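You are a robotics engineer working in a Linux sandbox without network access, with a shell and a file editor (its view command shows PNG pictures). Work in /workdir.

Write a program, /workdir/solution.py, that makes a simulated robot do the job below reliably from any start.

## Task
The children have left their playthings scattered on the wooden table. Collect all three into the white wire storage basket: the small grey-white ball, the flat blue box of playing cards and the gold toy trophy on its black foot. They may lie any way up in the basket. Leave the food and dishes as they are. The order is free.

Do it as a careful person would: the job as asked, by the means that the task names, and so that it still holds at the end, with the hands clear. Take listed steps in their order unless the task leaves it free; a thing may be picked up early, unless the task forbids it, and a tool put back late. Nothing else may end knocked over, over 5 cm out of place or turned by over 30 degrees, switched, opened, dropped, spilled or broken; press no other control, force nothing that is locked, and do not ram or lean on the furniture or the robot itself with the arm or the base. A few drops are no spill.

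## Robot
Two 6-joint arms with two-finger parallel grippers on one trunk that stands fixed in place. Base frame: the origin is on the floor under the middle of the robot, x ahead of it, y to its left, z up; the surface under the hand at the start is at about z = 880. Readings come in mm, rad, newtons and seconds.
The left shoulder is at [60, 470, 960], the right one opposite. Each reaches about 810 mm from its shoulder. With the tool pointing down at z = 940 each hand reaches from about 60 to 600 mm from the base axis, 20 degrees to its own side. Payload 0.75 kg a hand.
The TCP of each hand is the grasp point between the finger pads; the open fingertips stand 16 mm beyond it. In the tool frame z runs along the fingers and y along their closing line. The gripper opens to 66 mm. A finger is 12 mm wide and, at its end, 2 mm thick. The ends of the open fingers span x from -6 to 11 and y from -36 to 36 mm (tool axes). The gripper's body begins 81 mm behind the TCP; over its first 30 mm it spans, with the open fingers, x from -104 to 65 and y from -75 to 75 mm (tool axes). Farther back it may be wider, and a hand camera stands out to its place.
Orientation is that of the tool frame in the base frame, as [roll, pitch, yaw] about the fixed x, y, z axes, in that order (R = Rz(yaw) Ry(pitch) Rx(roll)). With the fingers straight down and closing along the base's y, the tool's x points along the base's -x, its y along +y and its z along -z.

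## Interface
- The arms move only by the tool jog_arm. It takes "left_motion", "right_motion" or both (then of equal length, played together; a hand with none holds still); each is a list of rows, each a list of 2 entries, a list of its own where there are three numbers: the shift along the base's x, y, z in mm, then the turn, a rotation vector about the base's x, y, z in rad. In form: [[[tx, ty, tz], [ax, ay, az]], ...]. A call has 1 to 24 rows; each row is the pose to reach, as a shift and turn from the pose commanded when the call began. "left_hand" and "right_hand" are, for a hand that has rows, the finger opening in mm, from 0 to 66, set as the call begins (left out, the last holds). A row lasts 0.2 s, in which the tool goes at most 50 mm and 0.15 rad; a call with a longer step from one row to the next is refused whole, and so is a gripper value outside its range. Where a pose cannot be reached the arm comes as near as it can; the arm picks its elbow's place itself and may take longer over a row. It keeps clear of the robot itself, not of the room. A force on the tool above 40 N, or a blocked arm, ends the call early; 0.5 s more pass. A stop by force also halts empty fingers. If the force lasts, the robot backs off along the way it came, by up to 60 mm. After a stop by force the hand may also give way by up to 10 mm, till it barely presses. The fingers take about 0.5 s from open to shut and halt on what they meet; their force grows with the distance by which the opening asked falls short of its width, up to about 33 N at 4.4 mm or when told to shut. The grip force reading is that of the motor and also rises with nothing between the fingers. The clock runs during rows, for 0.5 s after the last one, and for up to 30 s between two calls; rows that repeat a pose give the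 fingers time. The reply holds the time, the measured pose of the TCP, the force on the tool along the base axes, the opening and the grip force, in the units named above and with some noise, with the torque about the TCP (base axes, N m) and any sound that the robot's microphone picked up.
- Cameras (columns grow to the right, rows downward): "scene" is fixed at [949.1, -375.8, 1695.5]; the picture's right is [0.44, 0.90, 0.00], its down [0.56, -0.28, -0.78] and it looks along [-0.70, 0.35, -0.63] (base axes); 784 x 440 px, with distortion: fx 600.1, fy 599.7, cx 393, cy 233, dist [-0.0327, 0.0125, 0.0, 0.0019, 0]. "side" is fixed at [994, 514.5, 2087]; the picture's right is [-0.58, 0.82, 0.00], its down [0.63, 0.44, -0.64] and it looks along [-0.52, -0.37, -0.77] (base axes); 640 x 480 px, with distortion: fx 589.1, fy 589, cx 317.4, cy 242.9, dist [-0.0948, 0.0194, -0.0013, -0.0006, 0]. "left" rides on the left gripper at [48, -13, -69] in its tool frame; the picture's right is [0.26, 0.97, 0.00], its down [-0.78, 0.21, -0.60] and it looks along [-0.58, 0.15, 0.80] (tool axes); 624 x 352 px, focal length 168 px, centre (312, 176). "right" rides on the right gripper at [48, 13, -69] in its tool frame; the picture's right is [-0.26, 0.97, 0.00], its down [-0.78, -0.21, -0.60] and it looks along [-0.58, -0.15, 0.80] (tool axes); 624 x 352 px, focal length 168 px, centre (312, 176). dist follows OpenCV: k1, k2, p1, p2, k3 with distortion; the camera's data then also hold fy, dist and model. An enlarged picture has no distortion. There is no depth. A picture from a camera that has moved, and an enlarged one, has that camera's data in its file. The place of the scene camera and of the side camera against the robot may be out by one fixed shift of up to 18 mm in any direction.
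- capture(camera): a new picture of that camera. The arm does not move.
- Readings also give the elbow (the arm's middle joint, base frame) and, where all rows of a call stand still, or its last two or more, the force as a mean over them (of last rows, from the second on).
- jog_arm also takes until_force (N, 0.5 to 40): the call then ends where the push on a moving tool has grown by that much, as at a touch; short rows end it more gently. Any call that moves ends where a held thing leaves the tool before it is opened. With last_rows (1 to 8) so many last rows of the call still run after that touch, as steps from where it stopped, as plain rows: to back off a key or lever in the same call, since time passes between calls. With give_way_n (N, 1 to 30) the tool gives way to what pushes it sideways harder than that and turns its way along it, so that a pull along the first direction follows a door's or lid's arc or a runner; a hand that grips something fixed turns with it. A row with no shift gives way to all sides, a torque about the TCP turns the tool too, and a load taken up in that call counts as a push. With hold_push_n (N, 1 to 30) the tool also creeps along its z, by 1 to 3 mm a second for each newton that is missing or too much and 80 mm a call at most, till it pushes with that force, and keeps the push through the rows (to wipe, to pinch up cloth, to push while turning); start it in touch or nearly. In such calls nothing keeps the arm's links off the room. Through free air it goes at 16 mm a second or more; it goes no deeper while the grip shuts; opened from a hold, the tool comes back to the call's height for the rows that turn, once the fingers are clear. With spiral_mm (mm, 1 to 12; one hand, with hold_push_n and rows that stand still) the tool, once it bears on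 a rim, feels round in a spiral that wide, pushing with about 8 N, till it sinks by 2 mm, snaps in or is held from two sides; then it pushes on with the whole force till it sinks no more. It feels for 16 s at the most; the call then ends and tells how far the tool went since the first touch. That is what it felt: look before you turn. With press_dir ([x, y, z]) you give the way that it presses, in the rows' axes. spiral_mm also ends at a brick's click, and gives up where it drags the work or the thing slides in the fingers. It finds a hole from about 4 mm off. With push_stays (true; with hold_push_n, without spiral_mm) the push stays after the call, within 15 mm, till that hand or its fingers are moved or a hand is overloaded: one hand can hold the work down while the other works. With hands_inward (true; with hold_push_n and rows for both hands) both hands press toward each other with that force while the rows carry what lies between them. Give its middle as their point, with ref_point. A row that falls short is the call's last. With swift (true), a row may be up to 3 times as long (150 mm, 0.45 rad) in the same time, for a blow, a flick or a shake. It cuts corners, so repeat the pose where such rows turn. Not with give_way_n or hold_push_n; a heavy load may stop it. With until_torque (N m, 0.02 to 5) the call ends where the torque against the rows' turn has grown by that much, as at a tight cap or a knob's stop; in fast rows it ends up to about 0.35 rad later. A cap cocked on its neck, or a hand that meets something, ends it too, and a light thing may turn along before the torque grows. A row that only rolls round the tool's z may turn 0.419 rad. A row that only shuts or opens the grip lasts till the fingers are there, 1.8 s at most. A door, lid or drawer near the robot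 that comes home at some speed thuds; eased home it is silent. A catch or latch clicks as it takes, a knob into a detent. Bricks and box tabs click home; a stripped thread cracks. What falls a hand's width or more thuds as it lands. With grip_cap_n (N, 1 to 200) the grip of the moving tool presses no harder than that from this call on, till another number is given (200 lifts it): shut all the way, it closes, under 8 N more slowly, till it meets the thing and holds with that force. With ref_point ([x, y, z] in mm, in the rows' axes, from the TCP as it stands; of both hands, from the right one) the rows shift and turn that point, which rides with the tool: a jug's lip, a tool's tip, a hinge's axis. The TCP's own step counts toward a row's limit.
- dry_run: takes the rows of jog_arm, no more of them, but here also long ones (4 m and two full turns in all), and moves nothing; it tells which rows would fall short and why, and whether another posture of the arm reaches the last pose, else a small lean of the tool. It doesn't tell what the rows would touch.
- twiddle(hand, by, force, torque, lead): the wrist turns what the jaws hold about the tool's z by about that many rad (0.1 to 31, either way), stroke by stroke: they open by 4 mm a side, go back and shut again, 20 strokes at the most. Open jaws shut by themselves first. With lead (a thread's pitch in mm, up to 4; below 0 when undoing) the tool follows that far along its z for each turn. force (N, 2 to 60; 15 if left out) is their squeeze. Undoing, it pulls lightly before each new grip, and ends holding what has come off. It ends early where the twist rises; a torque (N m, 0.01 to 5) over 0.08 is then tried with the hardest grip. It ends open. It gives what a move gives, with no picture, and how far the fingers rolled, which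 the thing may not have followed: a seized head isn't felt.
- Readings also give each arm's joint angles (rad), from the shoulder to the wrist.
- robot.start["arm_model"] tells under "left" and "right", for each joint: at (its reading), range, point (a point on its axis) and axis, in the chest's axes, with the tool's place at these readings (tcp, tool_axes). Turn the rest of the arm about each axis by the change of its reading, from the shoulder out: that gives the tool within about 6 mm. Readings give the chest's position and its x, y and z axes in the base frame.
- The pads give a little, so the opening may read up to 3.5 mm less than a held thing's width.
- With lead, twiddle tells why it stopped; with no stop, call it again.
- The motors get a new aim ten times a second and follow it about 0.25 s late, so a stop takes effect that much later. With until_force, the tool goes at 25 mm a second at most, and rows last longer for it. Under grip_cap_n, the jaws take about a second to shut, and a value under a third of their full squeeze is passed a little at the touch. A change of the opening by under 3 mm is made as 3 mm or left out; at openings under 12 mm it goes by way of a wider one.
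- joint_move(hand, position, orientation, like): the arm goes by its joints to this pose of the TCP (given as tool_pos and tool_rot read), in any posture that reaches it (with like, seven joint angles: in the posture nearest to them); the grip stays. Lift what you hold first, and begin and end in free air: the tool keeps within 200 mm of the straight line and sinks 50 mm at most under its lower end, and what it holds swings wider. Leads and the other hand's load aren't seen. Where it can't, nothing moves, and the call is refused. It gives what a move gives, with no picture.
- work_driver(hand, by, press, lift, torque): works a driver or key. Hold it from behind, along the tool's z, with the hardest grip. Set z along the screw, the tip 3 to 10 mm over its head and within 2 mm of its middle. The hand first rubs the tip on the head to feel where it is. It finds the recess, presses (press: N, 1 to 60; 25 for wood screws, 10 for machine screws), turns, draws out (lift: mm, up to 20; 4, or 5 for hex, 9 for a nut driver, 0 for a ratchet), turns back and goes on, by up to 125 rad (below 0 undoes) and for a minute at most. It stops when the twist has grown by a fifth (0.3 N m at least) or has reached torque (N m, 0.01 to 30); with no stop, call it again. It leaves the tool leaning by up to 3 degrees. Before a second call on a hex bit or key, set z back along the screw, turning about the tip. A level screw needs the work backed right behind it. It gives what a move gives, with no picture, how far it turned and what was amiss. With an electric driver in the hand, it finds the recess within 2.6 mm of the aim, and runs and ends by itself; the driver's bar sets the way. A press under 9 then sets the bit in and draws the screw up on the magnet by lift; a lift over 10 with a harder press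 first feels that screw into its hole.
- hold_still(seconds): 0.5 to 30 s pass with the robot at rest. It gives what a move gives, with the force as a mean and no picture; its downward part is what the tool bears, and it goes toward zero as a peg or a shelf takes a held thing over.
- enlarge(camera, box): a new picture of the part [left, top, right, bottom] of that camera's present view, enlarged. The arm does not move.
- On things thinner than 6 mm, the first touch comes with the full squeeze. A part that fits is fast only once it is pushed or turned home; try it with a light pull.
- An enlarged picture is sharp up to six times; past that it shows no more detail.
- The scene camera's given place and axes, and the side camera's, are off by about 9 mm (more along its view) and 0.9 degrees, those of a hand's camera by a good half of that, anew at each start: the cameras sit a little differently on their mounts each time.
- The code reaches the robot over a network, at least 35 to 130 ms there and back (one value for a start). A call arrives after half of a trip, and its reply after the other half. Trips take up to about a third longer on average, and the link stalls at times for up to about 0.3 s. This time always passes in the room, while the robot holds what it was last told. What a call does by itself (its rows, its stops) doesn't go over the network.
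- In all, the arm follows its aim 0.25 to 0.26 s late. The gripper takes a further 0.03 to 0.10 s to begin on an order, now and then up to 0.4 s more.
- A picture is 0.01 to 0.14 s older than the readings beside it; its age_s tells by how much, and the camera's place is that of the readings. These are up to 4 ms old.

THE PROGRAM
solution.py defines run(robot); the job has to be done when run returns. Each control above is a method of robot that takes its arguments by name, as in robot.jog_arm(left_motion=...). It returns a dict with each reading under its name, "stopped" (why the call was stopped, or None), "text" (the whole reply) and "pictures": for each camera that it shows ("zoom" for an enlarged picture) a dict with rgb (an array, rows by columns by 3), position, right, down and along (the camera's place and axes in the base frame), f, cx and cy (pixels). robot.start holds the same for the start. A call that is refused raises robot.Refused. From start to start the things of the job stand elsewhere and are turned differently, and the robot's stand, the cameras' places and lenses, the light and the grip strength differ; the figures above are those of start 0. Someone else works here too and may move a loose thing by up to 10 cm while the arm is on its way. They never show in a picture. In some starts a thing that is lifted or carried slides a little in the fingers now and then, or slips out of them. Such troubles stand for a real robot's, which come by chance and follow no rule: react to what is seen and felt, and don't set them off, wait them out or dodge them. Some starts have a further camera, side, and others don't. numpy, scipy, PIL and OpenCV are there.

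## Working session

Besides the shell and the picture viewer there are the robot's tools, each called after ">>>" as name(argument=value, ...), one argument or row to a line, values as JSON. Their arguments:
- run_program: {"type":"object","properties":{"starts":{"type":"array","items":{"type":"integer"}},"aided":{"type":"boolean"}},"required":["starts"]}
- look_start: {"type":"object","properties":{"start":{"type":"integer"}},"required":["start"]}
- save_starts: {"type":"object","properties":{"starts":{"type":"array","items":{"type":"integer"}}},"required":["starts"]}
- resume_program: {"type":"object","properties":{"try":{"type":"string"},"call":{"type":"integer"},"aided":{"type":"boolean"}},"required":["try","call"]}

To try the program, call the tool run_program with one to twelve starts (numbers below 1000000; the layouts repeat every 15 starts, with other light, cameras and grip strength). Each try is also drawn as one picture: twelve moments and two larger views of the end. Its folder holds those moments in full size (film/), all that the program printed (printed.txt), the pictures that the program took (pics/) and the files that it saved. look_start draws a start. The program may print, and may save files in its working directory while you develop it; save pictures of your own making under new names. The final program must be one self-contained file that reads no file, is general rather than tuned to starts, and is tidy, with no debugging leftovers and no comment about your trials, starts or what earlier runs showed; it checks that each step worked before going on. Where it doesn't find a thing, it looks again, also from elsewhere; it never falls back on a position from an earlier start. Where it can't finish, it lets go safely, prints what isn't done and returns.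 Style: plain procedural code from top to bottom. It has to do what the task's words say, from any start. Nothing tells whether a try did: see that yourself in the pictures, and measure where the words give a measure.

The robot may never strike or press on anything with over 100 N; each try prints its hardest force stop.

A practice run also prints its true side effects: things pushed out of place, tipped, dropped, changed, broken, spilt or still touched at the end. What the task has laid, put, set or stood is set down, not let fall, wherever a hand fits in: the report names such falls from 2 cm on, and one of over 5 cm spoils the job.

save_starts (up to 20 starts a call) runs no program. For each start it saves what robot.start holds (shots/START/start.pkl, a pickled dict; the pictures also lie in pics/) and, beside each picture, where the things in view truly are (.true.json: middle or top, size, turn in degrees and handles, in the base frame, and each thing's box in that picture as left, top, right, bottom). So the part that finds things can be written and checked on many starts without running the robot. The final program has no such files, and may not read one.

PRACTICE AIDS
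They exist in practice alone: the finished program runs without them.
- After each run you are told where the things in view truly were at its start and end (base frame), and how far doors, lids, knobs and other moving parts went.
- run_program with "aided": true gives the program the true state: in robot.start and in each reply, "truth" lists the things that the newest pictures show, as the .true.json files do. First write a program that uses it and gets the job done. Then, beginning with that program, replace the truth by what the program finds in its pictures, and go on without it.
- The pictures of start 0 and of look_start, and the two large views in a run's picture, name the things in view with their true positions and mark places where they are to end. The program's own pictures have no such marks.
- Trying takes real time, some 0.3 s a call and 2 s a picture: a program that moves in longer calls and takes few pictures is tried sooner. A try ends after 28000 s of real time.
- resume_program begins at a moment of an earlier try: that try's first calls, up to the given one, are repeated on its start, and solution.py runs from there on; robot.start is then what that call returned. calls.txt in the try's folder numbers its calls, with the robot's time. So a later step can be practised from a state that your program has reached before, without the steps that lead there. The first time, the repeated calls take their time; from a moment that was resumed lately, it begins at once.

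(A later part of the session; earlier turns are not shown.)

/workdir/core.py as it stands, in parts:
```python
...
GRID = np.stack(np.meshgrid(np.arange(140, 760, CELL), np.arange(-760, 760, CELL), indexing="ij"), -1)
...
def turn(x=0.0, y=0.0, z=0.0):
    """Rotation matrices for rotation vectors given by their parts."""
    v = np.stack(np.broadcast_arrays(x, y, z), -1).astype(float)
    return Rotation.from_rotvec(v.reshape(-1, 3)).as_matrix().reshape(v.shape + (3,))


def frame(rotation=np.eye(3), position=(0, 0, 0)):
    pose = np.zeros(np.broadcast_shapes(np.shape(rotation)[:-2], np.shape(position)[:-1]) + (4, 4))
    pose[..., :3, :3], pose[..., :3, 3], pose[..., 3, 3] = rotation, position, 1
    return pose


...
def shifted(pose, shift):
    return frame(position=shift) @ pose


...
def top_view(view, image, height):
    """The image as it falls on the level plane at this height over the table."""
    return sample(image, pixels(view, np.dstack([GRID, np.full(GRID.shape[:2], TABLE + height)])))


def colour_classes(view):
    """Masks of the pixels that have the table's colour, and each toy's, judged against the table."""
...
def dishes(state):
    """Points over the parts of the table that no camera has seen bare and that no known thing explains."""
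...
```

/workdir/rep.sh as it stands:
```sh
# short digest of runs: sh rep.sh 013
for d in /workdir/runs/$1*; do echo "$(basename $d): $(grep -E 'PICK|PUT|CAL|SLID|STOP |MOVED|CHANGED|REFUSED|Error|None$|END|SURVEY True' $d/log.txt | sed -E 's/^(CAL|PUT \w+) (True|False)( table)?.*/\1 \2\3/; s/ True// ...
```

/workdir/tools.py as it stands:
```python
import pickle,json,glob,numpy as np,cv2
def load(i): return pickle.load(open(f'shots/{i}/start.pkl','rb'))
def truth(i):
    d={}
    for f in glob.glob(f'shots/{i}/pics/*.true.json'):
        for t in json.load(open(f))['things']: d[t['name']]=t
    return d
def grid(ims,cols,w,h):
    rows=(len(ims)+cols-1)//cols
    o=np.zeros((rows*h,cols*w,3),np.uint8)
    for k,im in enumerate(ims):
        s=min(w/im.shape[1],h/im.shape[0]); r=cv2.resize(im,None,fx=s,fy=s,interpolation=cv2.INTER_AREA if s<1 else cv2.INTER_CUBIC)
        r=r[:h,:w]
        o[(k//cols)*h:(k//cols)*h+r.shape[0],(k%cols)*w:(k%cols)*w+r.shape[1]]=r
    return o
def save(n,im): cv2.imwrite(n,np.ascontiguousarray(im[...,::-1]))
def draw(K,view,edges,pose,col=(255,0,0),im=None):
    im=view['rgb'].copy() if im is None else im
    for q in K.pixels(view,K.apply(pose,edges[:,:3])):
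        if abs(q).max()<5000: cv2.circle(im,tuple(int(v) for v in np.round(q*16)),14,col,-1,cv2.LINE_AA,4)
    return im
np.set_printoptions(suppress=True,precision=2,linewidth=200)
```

```bash
cd /workdir && sh rep.sh 016; grep -v -E "search|fit basket|fit fingers" runs/016_start113/log.txt | cut -c1-175 | sed -n 1,62p
```

```text
016_start106: CAL;PICK ball;PUT ball;PICK trophy;PUT trophy table;PICK box;PUT box;PICK trophy;PUT trophy;END maxF 32; All three toys are in the basket.
016_start112: CAL;PICK ball;PUT ball;CONFIRM box None;SURVEY;PICK box;PUT box;CONFIRM trophy None;SURVEY;PICK trophy;PUT trophy;END maxF 30; All three toys are in the basket.
016_start113: CAL;MOVED 31 dryer ball [494, -290, 911] [517, -231, 911];PICK ball False;PICK ball;PUT ball;PICK trophy;PUT trophy table;PICK box;PUT box;PICK trophy;PUT trophy;END maxF 30; All three toys are in the basket.
016_start13: CAL;MOVED 31 dryer ball [438, -217, 911] [346, -247, 911];PICK ball False;PICK ball;PUT ball;PICK box;PUT box;PICK trophy;PUT trophy;END maxF 28; All three toys are in the basket.
CAL True [ 0.4 -0.  -0.  -2.2 -1.5 -2.4] [ 0.4 -0.4  0.6 -2.5 -1.   0.3] (383,12,880 y99 t-0 u1.00) [true [377, 16, 965] y9.0 t0]
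SURVEY False
  #28 fit ball q0.93 seen1.00 d[ 0.   0.   0.  -6.4 -7.  -2.2] (498,-295,909 y0 t0 u1.00) [true [494, -290, 911] y-107.0 t0]
CONFIRM ball right
 plan_grasp right ball () cost 4 (498,-295,909 y15 t10 u-0.98) 1 4.1s
  #30 fit ball q0.88 seen1.00 d[-0.  -0.  -0.   0.1 -0.   1.5] (498,-295,910 y0 t0 u1.00) [true [494, -290, 911] y-107.0 t0]
   MOVED 31 dryer ball [494.0, -290.0, 911.0] [517.0, -231.0, 911.0]
  #31 r mv (493,-296,968 y15 t10 u-0.98) e[-0.4  0.8  0.5] F[1. 1. 6.] w65.9  
  #32 fit ball q0.10 seen1.00 d[ 0.   0.   0.   0.6 -3.7 -0.2] (498,-299,910 y0 t0 u1.00) [true [517, -231, 911] y-109.0 t0]
  #33 r mv (479,-300,1017 y15 t10 u-0.98) e[0.2 1.2 4.2] F[ 2.  1. -9.] w65.9  
PICK ball False
SURVEY False
  #40 fit ball q0.77 seen1.00 d[ 0.  -0.   0.   4.9  4.  -0. ] (521,-236,911 y0 t-0 u1.00) [true [517, -231, 911] y-109.0 t0]
CONFIRM ball right
 plan_grasp right ball () cost 7 (521,-236,911 y60 t20 u-0.94) 1 2.7s
  #42 fit ball q0.62 seen1.00 d[-0.  -0.   0.   0.1 -0.1  0. ] (521,-236,911 y0 t-0 u1.00) [true [517, -231, 911] y-109.0 t0]
  #43 r mv (517,-244,967 y60 t20 u-0.94) e[-0.4 -1.4 -0.1] F[3. 1. 6.] w65.9  
  #44 fit ball q0.72 seen1.00 d[ 0.   0.   0.   0.4  0.3 -0.2] (521,-236,911 y0 t-0 u1.00) [true [517, -231, 911] y-109.0 t0]
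  #48 r mv (521,-236,911 y60 t20 u-0.94) e[-0.6  1.1  0.8] F[1. 1. 6.] w65.9  
  #49 r fingers 0 -> 35.1 grip 29.4
PICK ball True
  #50 r mv (521,-235,936 y60 t20 u-0.94) e[-0.4  0.5 -0.6] F[  2.   0. -10.] w34.4  [true [517, -231, 935] y-109.0 t0]
  #51 r mv (521,-235,1101 y60 t20 u-0.94) e[ 1.  -0.3 -0.4] F[-21.  -8. -12.] w34.0  [true [518, -232, 1102] y-110.0 t7]
  #52 r mv (395,-81,1102 y99 t25 u-0.91) e[ 1.5  0.7 -3.5] F[-12. -11.  -8.] w34.0  [true [392, -77, 1100] y-72.0 t12]
  #57 r mv (391,-62,957 y98 t9 u-0.99) e[-0.8 -0.4 -2.7] F[ 2. -0.  6.] w34.0  [true [386, -59, 956] y-72.0 t4]
  #62 r mv (391,-61,942 y99 t8 u-0.99) e[-1.2 -0.7 -2.6] F[-6. -8. -0.] w34.0  [true [385, -58, 942] y-72.0 t6]
  #63 r mv (390,-59,930 y99 t6 u-0.99) e[-1.  -1.3 -2. ] F[ -8. -11.   0.] w34.0  [true [385, -57, 930] y-72.0 t7]
  #64 r mv (390,-57,918 y99 t5 u-1.00) e[-1.3 -1.2 -1.5] F[-5. -7.  2.] w34.0  [true [385, -55, 918] y-71.0 t8]
  #65 r fingers 66 -> 65.9 grip 0.0
  #66 r mv (389,-58,938 y99 t5 u-1.00) e[-0.4 -0.2 -1.9] F[ 2.  1. -7.] w65.9  [true [385, -59, 917] y-71.0 t0]
  #67 r mv (392,-68,1005 y98 t15 u-0.97) e[-1.6  1.7 -0.9] F[ 2.  3. -7.] w65.9  [true [385, -59, 917] y-71.0 t0]
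  #68 fit ball q0.73 seen1.00 d[-0.   0.  -0.   0.1 -4.7  0.8] (390,-63,918 y39 t8 u0.96) [true [385, -59, 917] y-71.0 t0]
  #69 r mv (395,-81,1102 y99 t25 u-0.91) e[ 0.4 -1.1  2.8] F[-1.  1. -8.] w65.9  [true [385, -59, 917] y-71.0 t0]
PUT ball True baske (390,-63,918 y39 t8 u0.96) [true [385, -59, 917] y-71.0 t0]
SURVEY False
  #76 fit box q1.00 seen1.00 d[ 0.   0.4 -2.7 -2.6  1.2 -2.9] (489,333,887 y93 t-0 u1.00) [true [482, 338, 890] y-177.0 t0]
CONFIRM box left
 plan_grasp left box () cost 34 (490,331,897 y-87 t-10 u-0.98) 1 0.5s
 plan_grasp left box ('trophy',) cost 4 (489,337,897 y-87 t20 u-0.94) 1 1.6s
  #78 fit trophy q0.82 seen1.00 d[-0.  -0.8  0.   8.8  1.9  1.8] (517,430,957 y-0 t-1 u1.00) [true [510, 434, 955] y3.0 t0]
CONFIRM trophy left
 plan_grasp left trophy () cost 4 (517,430,1014 y-0 t30 u-0.87) 1 0.2s
  #80 fit trophy q0.85 seen1.00 d[-0.  -0.3 -0.   0.4  0.4 -1. ] (517,430,956 y-0 t-1 u1.00) [true [510, 434, 955] y3.0 t0]
  #81 l mv (504,430,1067 y-0 t30 u-0.86) e[-0.3 -0.7 -2.2] F[ 1. -0.  7.] w65.9  
  #82 fit trophy q0.97 seen0.77 d[-0.1  0.1 -0.  -0.6 -0.4  0.2] (517,430,956 y0 t-1 u1.00) [true [510, 434, 955] y3.0 t0]
  #86 l mv (516,430,1013 y0 t30 u-0.86) e[-1.4 -0.3 -2.6] F[ 3. -1.  8.] w65.9  
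  #87 l fingers 0 -> 56.2 grip 33.3
PICK trophy True
  #88 l mv (503,430,1035 y0 t30 u-0.87) e[-0.1  0.5 -5.6] F[  2.   1. -13.] w56.2  [true [497, 435, 974] y3.0 t1]
  #89 l mv (485,430,1200 y0 t30 u-0.87) e[ 2. -1. -1.] F[-17.   3. -19.] w56.2  [true [482, 433, 1144] y3.0 t0]
  #90 l mv (379,583,1199 y69 t30 u-0.87) e[ 1.1 -0.9 -0.9] F[16.  0.  9.] w56.2  [true [374, 585, 1143] y71.0 t1]
  #91 fit trophy q0.79 seen0.67 d[-0.2 -0.2  0.1 -0.7  0.1  1.4] (25,0,49 y0 t-29 u-0.88) [true [373, 585, 1144] y71.0 t1]
  #96 l mv (379,583,1047 y69 t31 u-0.86) e[-3.4 -1.1 -3. ] F[ 1. -2.  6.] w56.2  [true [369, 586, 990] y72.0 t2]
  #97 fit trophy q0.81 seen0.67 d[-0.  -0.2  0.  -0.2  0.2  0.9] (25,0,48 y-0 t-29 u-0.88) [true [369, 586, 990] y72.0 t2]
  #102 l mv (377,582,1033 y69 t30 u-0.86) e[0.2 0.3 0. ] F[ 1. -1.  5.] w56.2  [true [371, 587, 978] y72.0 t1]
  #103 l mv (378,582,1021 y69 t30 u-0.87) e[0.1 1.6 0.5] F[ 1. -0.  5.] w56.2  [true [372, 588, 967] y72.0 t1]
  #104 l mv (379,583,1009 y69 t30 u-0.87) e[-0.1  1.6  0.7] F[ 2. -1.  8.] w56.2  [true [373, 588, 955] y72.0 t0]
  #105 l fingers 66 -> 65.9 grip 0.0
  #106 l mv (379,585,1032 y69 t30 u-0.87) e[0.8 1.4 5.7] F[  1.   0. -10.] w65.9  [true [373, 588, 955] y72.0 t0]
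  #107 l mv (379,583,1104 y69 t31 u-0.86) e[ 1.3 -0.1 -0.5] F[-13.   1. -10.] w65.9  [true [373, 588, 955] y72.0 t0]
  #108 fit trophy q0.97 seen0.65 d[-1.2  0.1 -0.  -0.  -1.6  0.7] (380,585,957 y69 t0 u1.00) [true [373, 588, 955] y72.0 t0]
  #109 l mv (379,583,1199 y69 t30 u-0.87) e[1.1 0.5 0.1] F[-13.  -1. -14.] w65.9  [true [373, 588, 955] y72.0 t0]
```

View /workdir/runs/016_start113/fits.png

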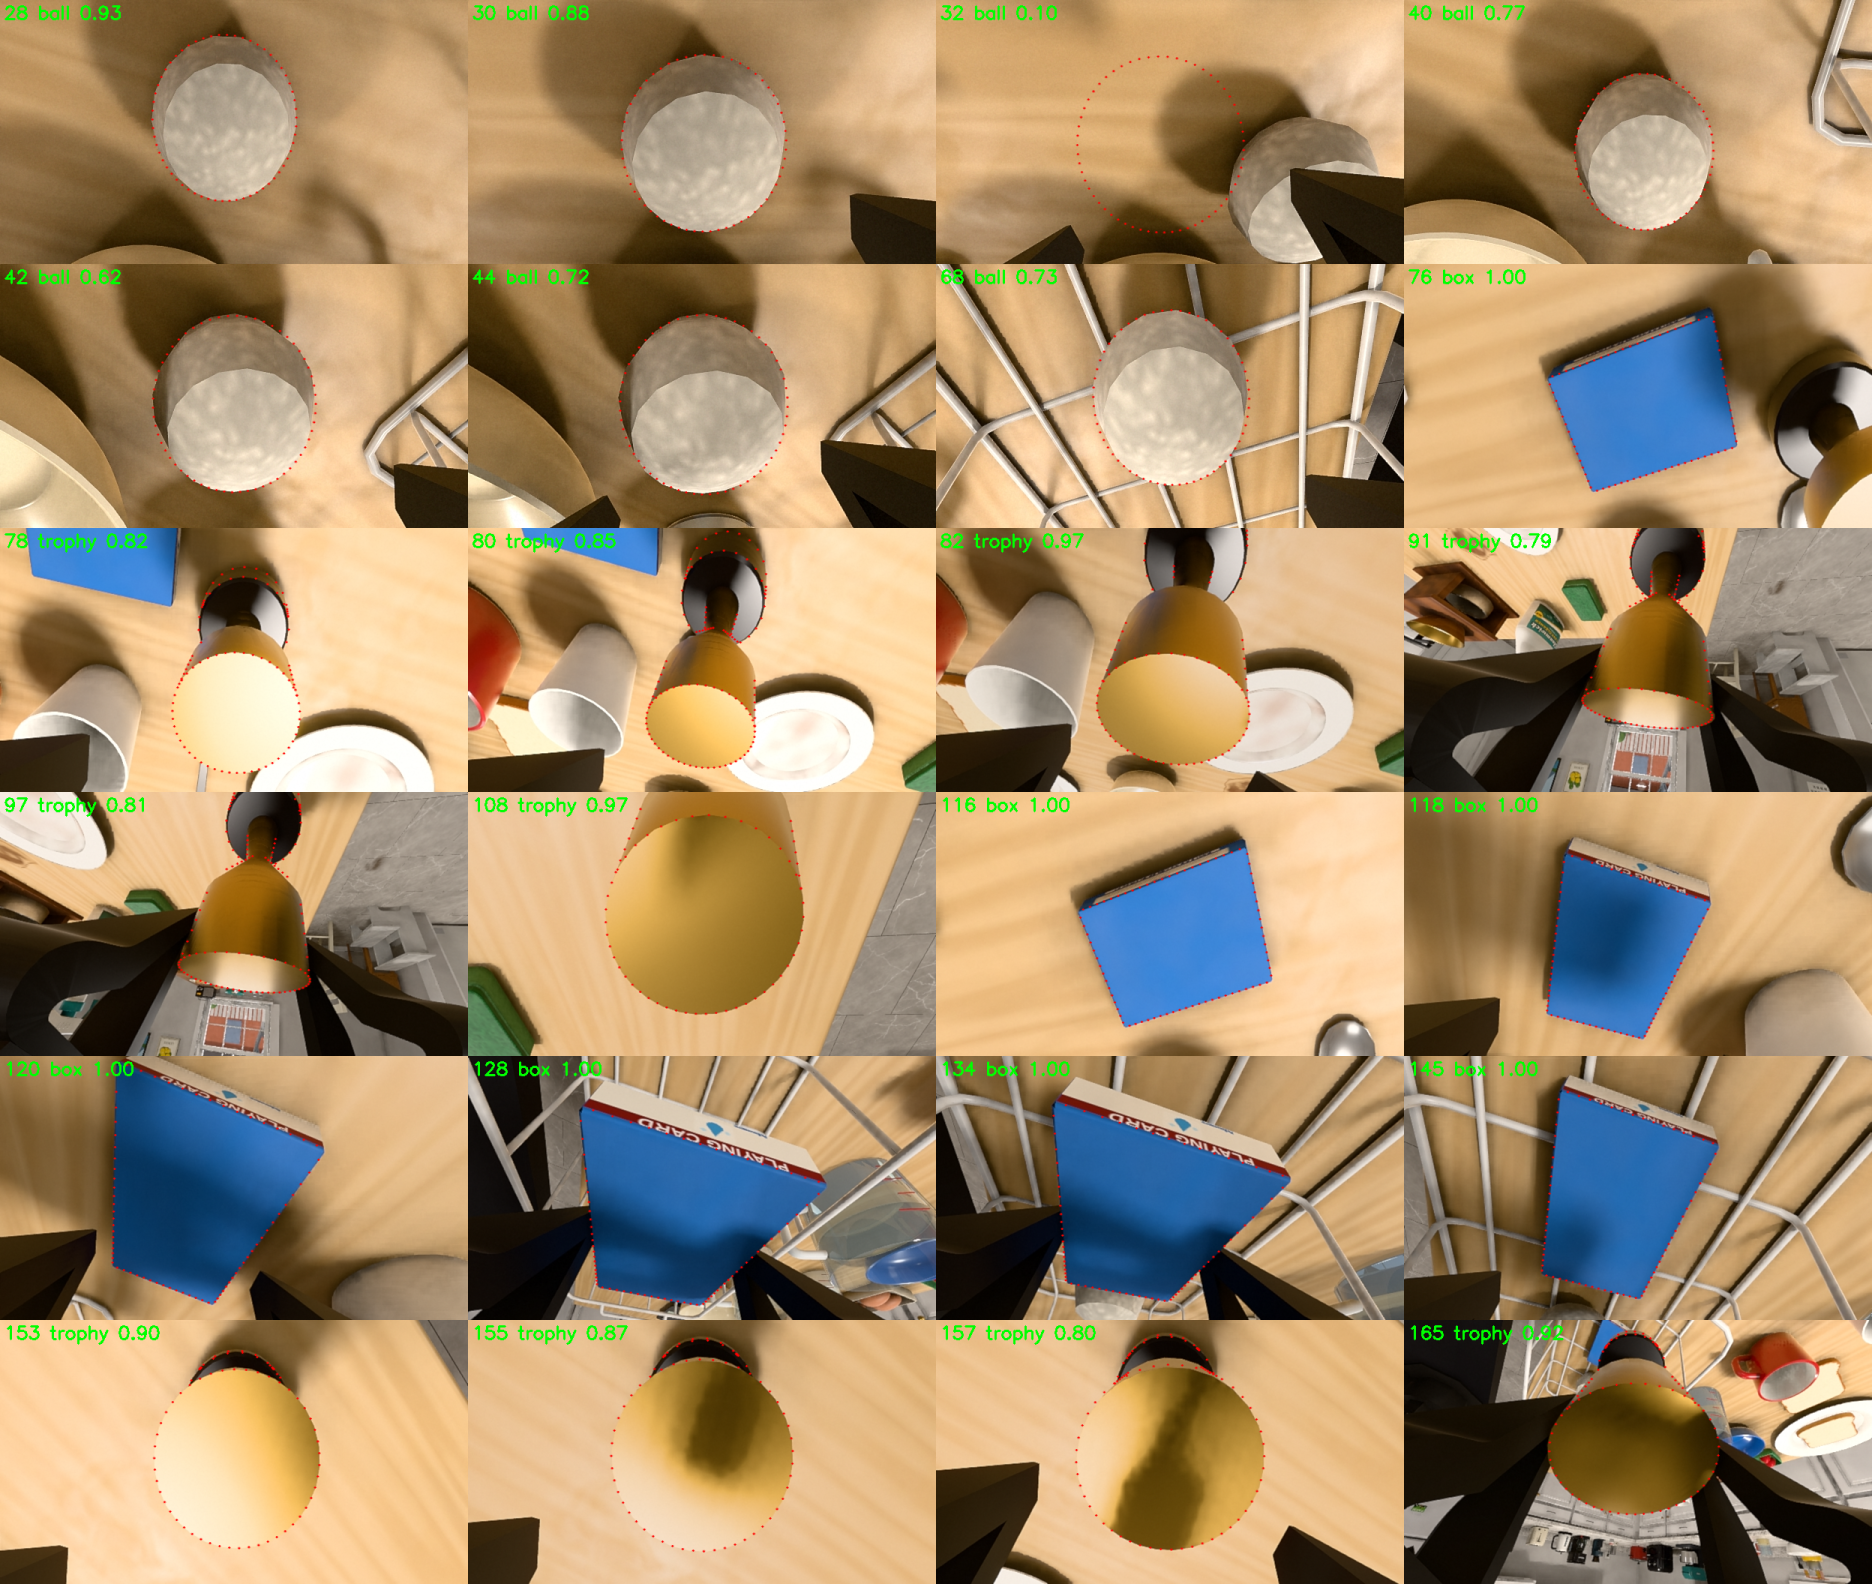

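```bash
cd /workdir && python3 - <<'E'
import pickle
L=pickle.load(open('runs/016_start113/log.pkl','rb')); last={}
for k,x in enumerate(L):
    for n in('mixing bowl','coffee cup','red mug','milk jug'):
        t=x[-1].get(n)
        if t and last.get(n)!=t['centre']: print(k,x[0],x[1] if x[0]=='fit' else '',n,t['centre'],t.get('size')); last[n]=t['centre']
print([ (k,x[1]) for k,x in enumerate(L) if x[0]=='fit'])
print({n:(t['centre'],t.get('size')) for n,t in L[-1][-1].items()})
E
grep -v -E "fit basket|fit fingers" runs/016_start113/log.txt | grep -A12 "CONFIRM box left" | tail -14 | cut -c1-150; grep -B6 -A7 "CONFIRM.*None" runs/016_start112/log.txt | cut -c1-170
```

```text
0 fit basket mixing bowl [630.0, -300.0, 918.0] [170.0, 166.0, 76.0]
0 fit basket coffee cup [600.0, 340.0, 928.0] [76.0, 74.0, 95.0]
5 fit basket red mug [598.0, 213.0, 926.0] [94.0, 102.0, 92.0]
5 fit basket milk jug [601.0, -123.0, 945.0] [94.0, 125.0, 130.0]
24 fit ball mixing bowl [639.0, -303.0, 918.0] [170.0, 166.0, 76.0]
39 fit box coffee cup [596.0, 342.0, 928.0] [76.0, 74.0, 95.0]
[(0, 'basket'), (1, 'basket'), (2, 'basket'), (3, 'basket'), (4, 'fingers'), (5, 'basket'), (6, 'basket'), (7, 'basket'), (8, 'fingers'), (9, 'basket'), (10, 'basket'), (11, 'basket'), (12, 'basket'), (13, 'basket'), (14, 'basket'), (15, 'basket'), (17, 'ball'), (18, 'ball'), (19, 'ball'), (21, 'ball'), (22, 'ball'), (23, 'ball'), (24, 'ball'), (26, 'box'), (27, 'trophy'), (28, 'trophy'), (29, 'trophy'), (30, 'trophy'), (32, 'trophy'), (34, 'trophy'), (36, 'box'), (37, 'box'), (38, 'box'), (39, 'box'), (41, 'box'), (43, 'box'), (45, 'trophy'), (46, 'trophy'), (47, 'trophy'), (48, 'trophy'), (50, 'trophy'), (52, 'trophy')]
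{'dryer ball': ([385.0, -59.0, 917.0], [65.0, 65.0, 62.0]), 'freezer basket': ([377.0, 16.0, 965.0], [206.0, 392.0, 170.0]), 'playing card box': ([373.0, 37.0, 896.0], [65.0, 90.0, 20.0]), 'trophy': ([357.0, 133.0, 961.0], [60.0, 60.0, 150.0]), 'coffee cup': ([596.0, 342.0, 928.0], [76.0, 74.0, 95.0]), 'table spoon': ([640.0, 430.0, 882.0], [24.0, 180.0, 5.0]), 'used plate': ([640.0, 560.0, 891.0], [170.0, 170.0, 22.0]), 'mixing bowl': ([639.0, -303.0, 918.0], [170.0, 166.0, 76.0]), 'water pitcher': ([602.0, 59.0, 945.0], [105.0, 140.0, 130.0]), 'red mug': ([598.0, 213.0, 926.0], [94.0, 102.0, 92.0]), 'milk jug': ([601.0, -123.0, 945.0], [94.0, 125.0, 130.0]), 'slice of bread': ([751.0, 240.0, 887.0], None), 'kitchen scale tare button': ([604.0, -575.0, 899.0], None), 'kitchen scale': ([690.0, -520.0, 889.0], [170.0, 220.0, 18.0]), 'cream jug': ([781.0, -123.0, 922.0], [94.0, 125.0, 85.0]), 'lid': ([865.0, -485.0, 972.0], [60.0, 59.0, 14.0]), 'honey jar': ([865.0, -485.0, 928.0], [70.0, 70.0, 96.0]), 'breakfast bowl': ([800.0, 50.0, 908.0], [140.0, 136.0, 56.0]), 'egg': ([951.0, -153.0, 904.0], [43.0, 43.0, 57.0]), 'table sponge': ([600.0, 750.0, 896.0], None), 'used bowl': ([830.0, 460.0, 906.0], [120.0, 117.0, 51.0]), 'spray bottle': ([750.0, 800.0, 1015.0], [111.0, 58.0, 270.0]), 'spray bottle trigger': ([750.0, 837.0, 1105.0], None)}
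--
CONFIRM box left
 plan_grasp left box () cost 4 (489,337,897 y-87 t20 u-0.94) 1 0.9s
  #118 fit box q1.00 seen1.00 d[ 0.1 -0.1  0.  -1.8  0.3  0.5] (487,333,887 y93 t-0 u1.00) [true [482, 338, 890] y-177.0 t0]
  #119 l mv (495,338,933 y-87 t20 u-0.92) e[-0.6  0.9 -0.8] F[ 4. -1.  7.] w65.9  
  #120 fit box q1.00 seen1.00 d[ 0.  -0.1  0.  -0.4  0.5  0.8] (487,334,888 y93 t-0 u1.00) [true [482, 338, 890] y-177.0 t0]
  #123 l mv (479,337,898 y-87 t20 u-0.94) e[ 0.4  0.2 -0.6] F[4. 0. 9.] w65.9  
  #124 l fingers 0 -> 62.9 grip 32.4
PICK box True
  #125 l mv (480,337,922 y-87 t20 u-0.94) e[-0.6 -1.6  3.3] F[-2.  1. -9.] w62.9  [true [474, 336, 916] y-177.0 t1]
  #126 l mv (480,337,1087 y-87 t20 u-0.94) e[ 2.1  1.9 -2.1] F[-21.   3. -11.] w62.9  [true [477, 340, 1076] y-176.0 t1]
  #127 l mv (371,75,1089 y-81 t20 u-0.94) e[-0.7 -2.8  1.3] F[-15.  17. -11.] w62.9  [true [367, 73, 1082] y-171.0 t1]
  #128 fit box q1.00 seen0.77 d[-0.1 -1.   0.2  0.3  1.1  2.1] (-0,0,12 y-180 t19 u-0.94) [true [367, 73, 1082] y-171.0 t1]
 search ball 2.39 (384,-56,911 y-0 t-0 u1.00) [true [385, -59, 917] y-71.0 t0]
SURVEY False
 search ball 3.82 (428,-144,911 y-0 t-0 u1.00) [true [407, -137, 917] y154.0 t0]
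 search box 1.01 (328,256,925 y144 tnan u0.00) [true [316, 242, 890] y-62.0 t0]
 search trophy 0.66 (380,244,910 y-0 t90 u0.00) [true [440, 255, 955] y8.0 t0]
  #62 fit box q0.21 seen1.00 d[  0.2  -0.   -1.6  -5.5 -18.9   0.1] (323,237,925 y142 t90 u0.00) [true [316, 242, 890] y-62.0 t0]
  #63 fit box q0.55 seen1.00 d[ 12.3  -3.9 -22.3  -5.6 -12.2  22.1] (322,244,947 y121 t77 u0.11) [true [316, 242, 890] y-62.0 t0]
CONFIRM box None
SURVEY True
 search ball 6.76 (420,-144,911 y-0 t-0 u1.00) [true [407, -137, 917] y154.0 t0]
 search box 2.50 (324,240,890 y24 t-0 u1.00) [true [316, 242, 890] y-62.0 t0]
 search trophy 1.38 (440,248,955 y-0 t-0 u1.00) [true [440, 255, 955] y8.0 t0]
  #84 fit box q1.00 seen1.00 d[ 0.1  0.1  4.5 -2.3 -0.1 -4. ] (322,240,886 y29 t0 u1.00) [true [316, 242, 890] y-62.0 t0]
CONFIRM box left
 plan_grasp left box () cost 17 (322,240,895 y-151 t0 u-1.00) -1 3.4s
--
SURVEY False
 search ball 3.35 (428,-148,911 y-0 t-0 u1.00) [true [407, -137, 917] y154.0 t0]
 search box 2.22 (420,-56,890 y84 t-0 u1.00) [true [411, -46, 896] y0.0 t0]
 search trophy 0.71 (348,232,910 y-15 t90 u0.00) [true [440, 255, 955] y8.0 t0]
  #123 fit trophy q0.38 seen0.92 d[  0.    0.1  11.4 -16.4  -3.6   3. ] (332,228,913 y-4 t90 u-0.00) [true [440, 255, 955] y8.0 t0]
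  #124 fit trophy q0.51 seen0.90 d[  1.9   4.7  14.1 -17.7   2.9  13. ] (330,235,923 y-1 t85 u-0.08) [true [440, 255, 955] y8.0 t0]
CONFIRM trophy None
SURVEY True
 search ball 5.55 (428,-136,911 y-0 t-0 u1.00) [true [407, -137, 917] y154.0 t0]
 search box 4.46 (420,-56,890 y84 t-0 u1.00) [true [411, -46, 896] y0.0 t0]
 search trophy 1.39 (440,248,955 y-0 t-0 u1.00) [true [440, 255, 955] y8.0 t0]
  #145 fit trophy q0.95 seen1.00 d[-0.5 -0.5 -0.   5.   5.5  0.8] (445,253,956 y-0 t-1 u1.00) [true [440, 255, 955] y8.0 t0]
CONFIRM trophy left
 plan_grasp left trophy () cost 8 (445,253,1013 y-45 t20 u-0.94) 1 1.4s
```

```bash
cd /workdir && cat > tmp/v3.py <<'E'
import sys; sys.path.insert(0,'/workdir')
from tools import *
import core as K
def show(run,k):
    S=[x for x in pickle.load(open(f'runs/{run}/log.pkl','rb')) if x[0]=='search'][k]
    bare=np.zeros(K.GRID.shape[:2],bool); ims=[]
    for v in S[1]:
        c=K.colour_classes(v); im=v['rgb'].copy()
        if c:
            bare|=K.top_view(v,c['wood'],0)>.5; m=c['wood']>0; im[m]=im[m]*.6+np.array([0,100,0])
        ims.append(im)
    t=S[2]; P=lambda n,d=0:K.frame(K.turn(z=np.radians(t[n]['yaw']+d)),t[n]['centre'])
    s={'bare':bare,'toys':{'box':P('playing card box',90),'trophy':P('trophy'),'ball':P('dryer ball')},'basket':K.shifted(P('freezer basket',90),[0,0,-85])}
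    top=cv2.resize((bare*255).astype(np.uint8),None,fx=2,fy=2,interpolation=0)[...,None].repeat(3,2)
    px=lambda p:(int((p[1]+760)/2),int((p[0]-140)/2))
    for p in K.dishes(s): cv2.circle(top,px(p),1,(255,0,0),-1)
    for n,x in t.items():
        if x.get('size') and n not in('freezer basket',): cv2.circle(top,px(x['centre']),int(x['size'][0]/4),(0,150,255),1)
    return ims+[top]
ims=show(sys.argv[1],int(sys.argv[2]))+show(sys.argv[3],int(sys.argv[4]))
save('tmp/v3.png',grid(ims,3,640,360))
E
python3 tmp/v3.py 016_start113 0 016_start112 2
```

```text
(no output)
```

View /workdir/tmp/v3.png

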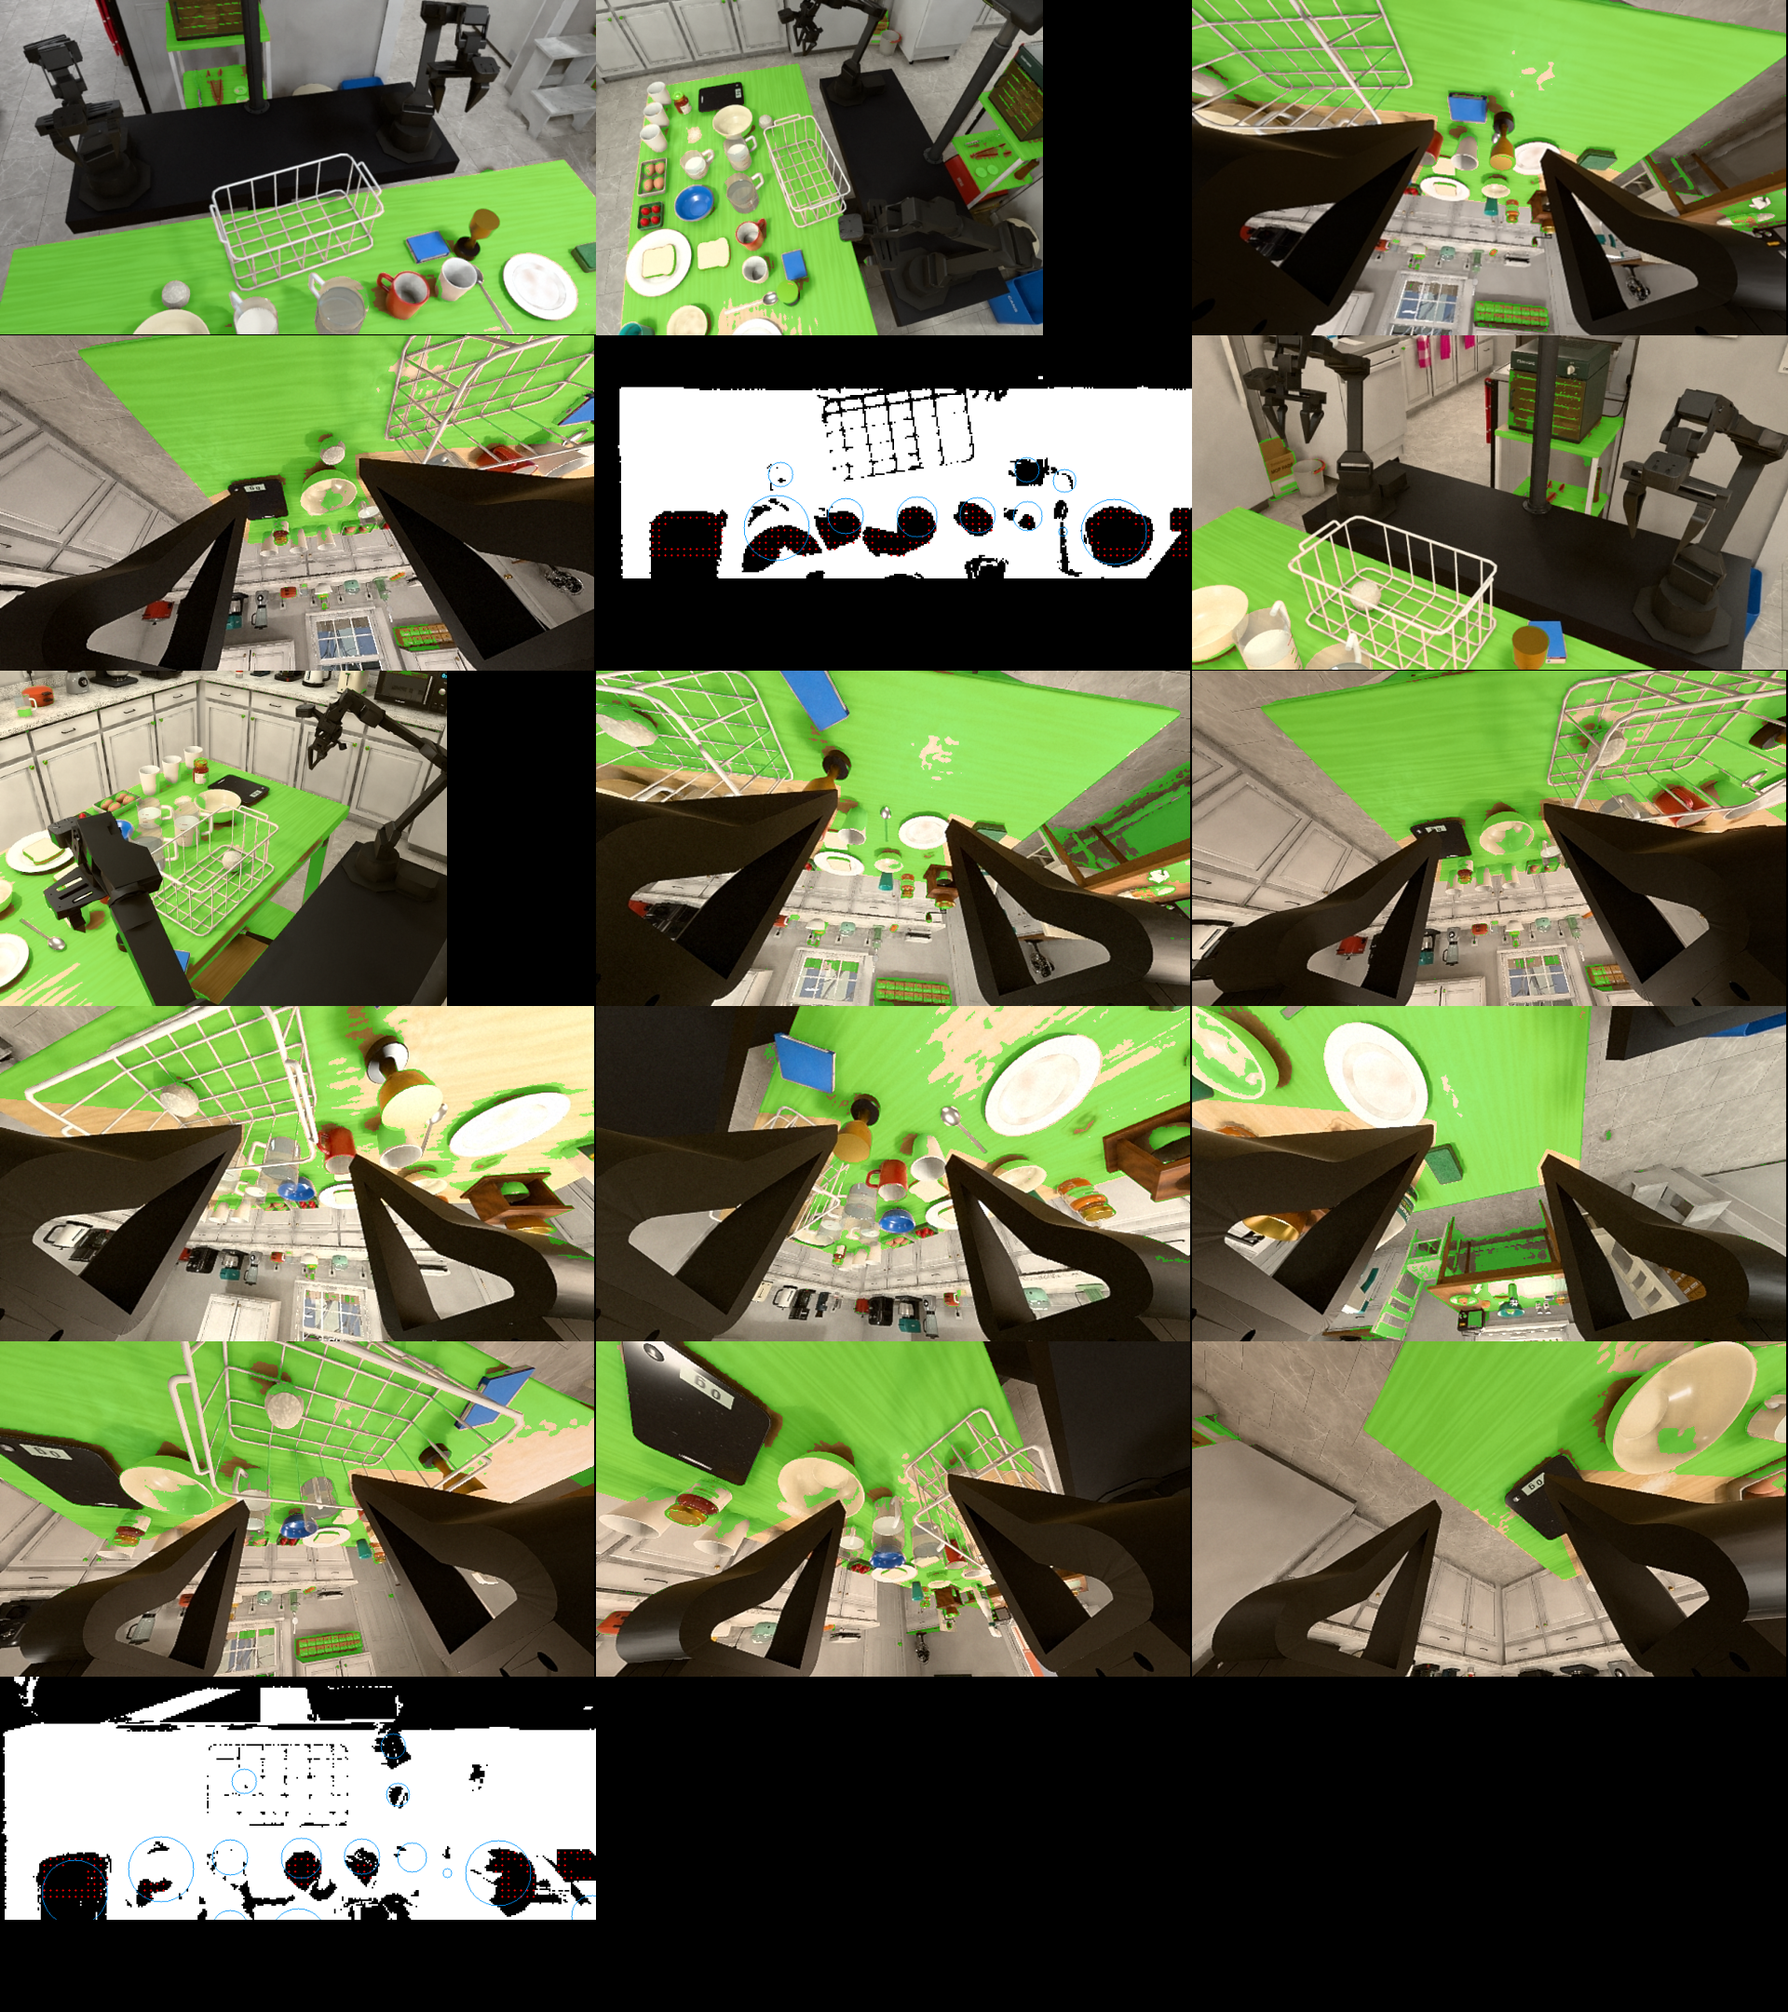

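```bash
cd /workdir && cat > tmp/v4.py <<'E'
import sys; sys.path.insert(0,'/workdir')
from tools import *
import core as K
ims=[]
for f in sorted(glob.glob('runs/01[36]*/log.pkl')):
    S=[x for x in pickle.load(open(f,'rb')) if x[0]=='search'][0]
    for drop in(0,1):
        votes=np.zeros(K.GRID.shape[:2]); looks=votes.copy()
        V=S[1]
        if drop: V=V[:1]+V[-2:]
        for v in V:
            c=K.colour_classes(v)
            if c: votes+=K.top_view(v,c['wood'],0); looks+=K.top_view(v,v['clear'],0)
        fr=votes/np.maximum(looks,1)
        top=cv2.resize((fr*255).astype(np.uint8),None,fx=2,fy=2,interpolation=0)[...,None].repeat(3,2)
        px=lambda p:(int((p[1]+760)/2),int((p[0]-140)/2))
        for n,x in S[2].items():
            if x.get('size') and n not in('freezer basket',): cv2.circle(top,px(x['centre']),int(x['size'][0]/4),(0,150,255),1)
        ims.append(top)
save('tmp/v4.png',grid(ims,2,760,310)[:310*5])
E
python3 tmp/v4.py
```

```text
(no output)
```

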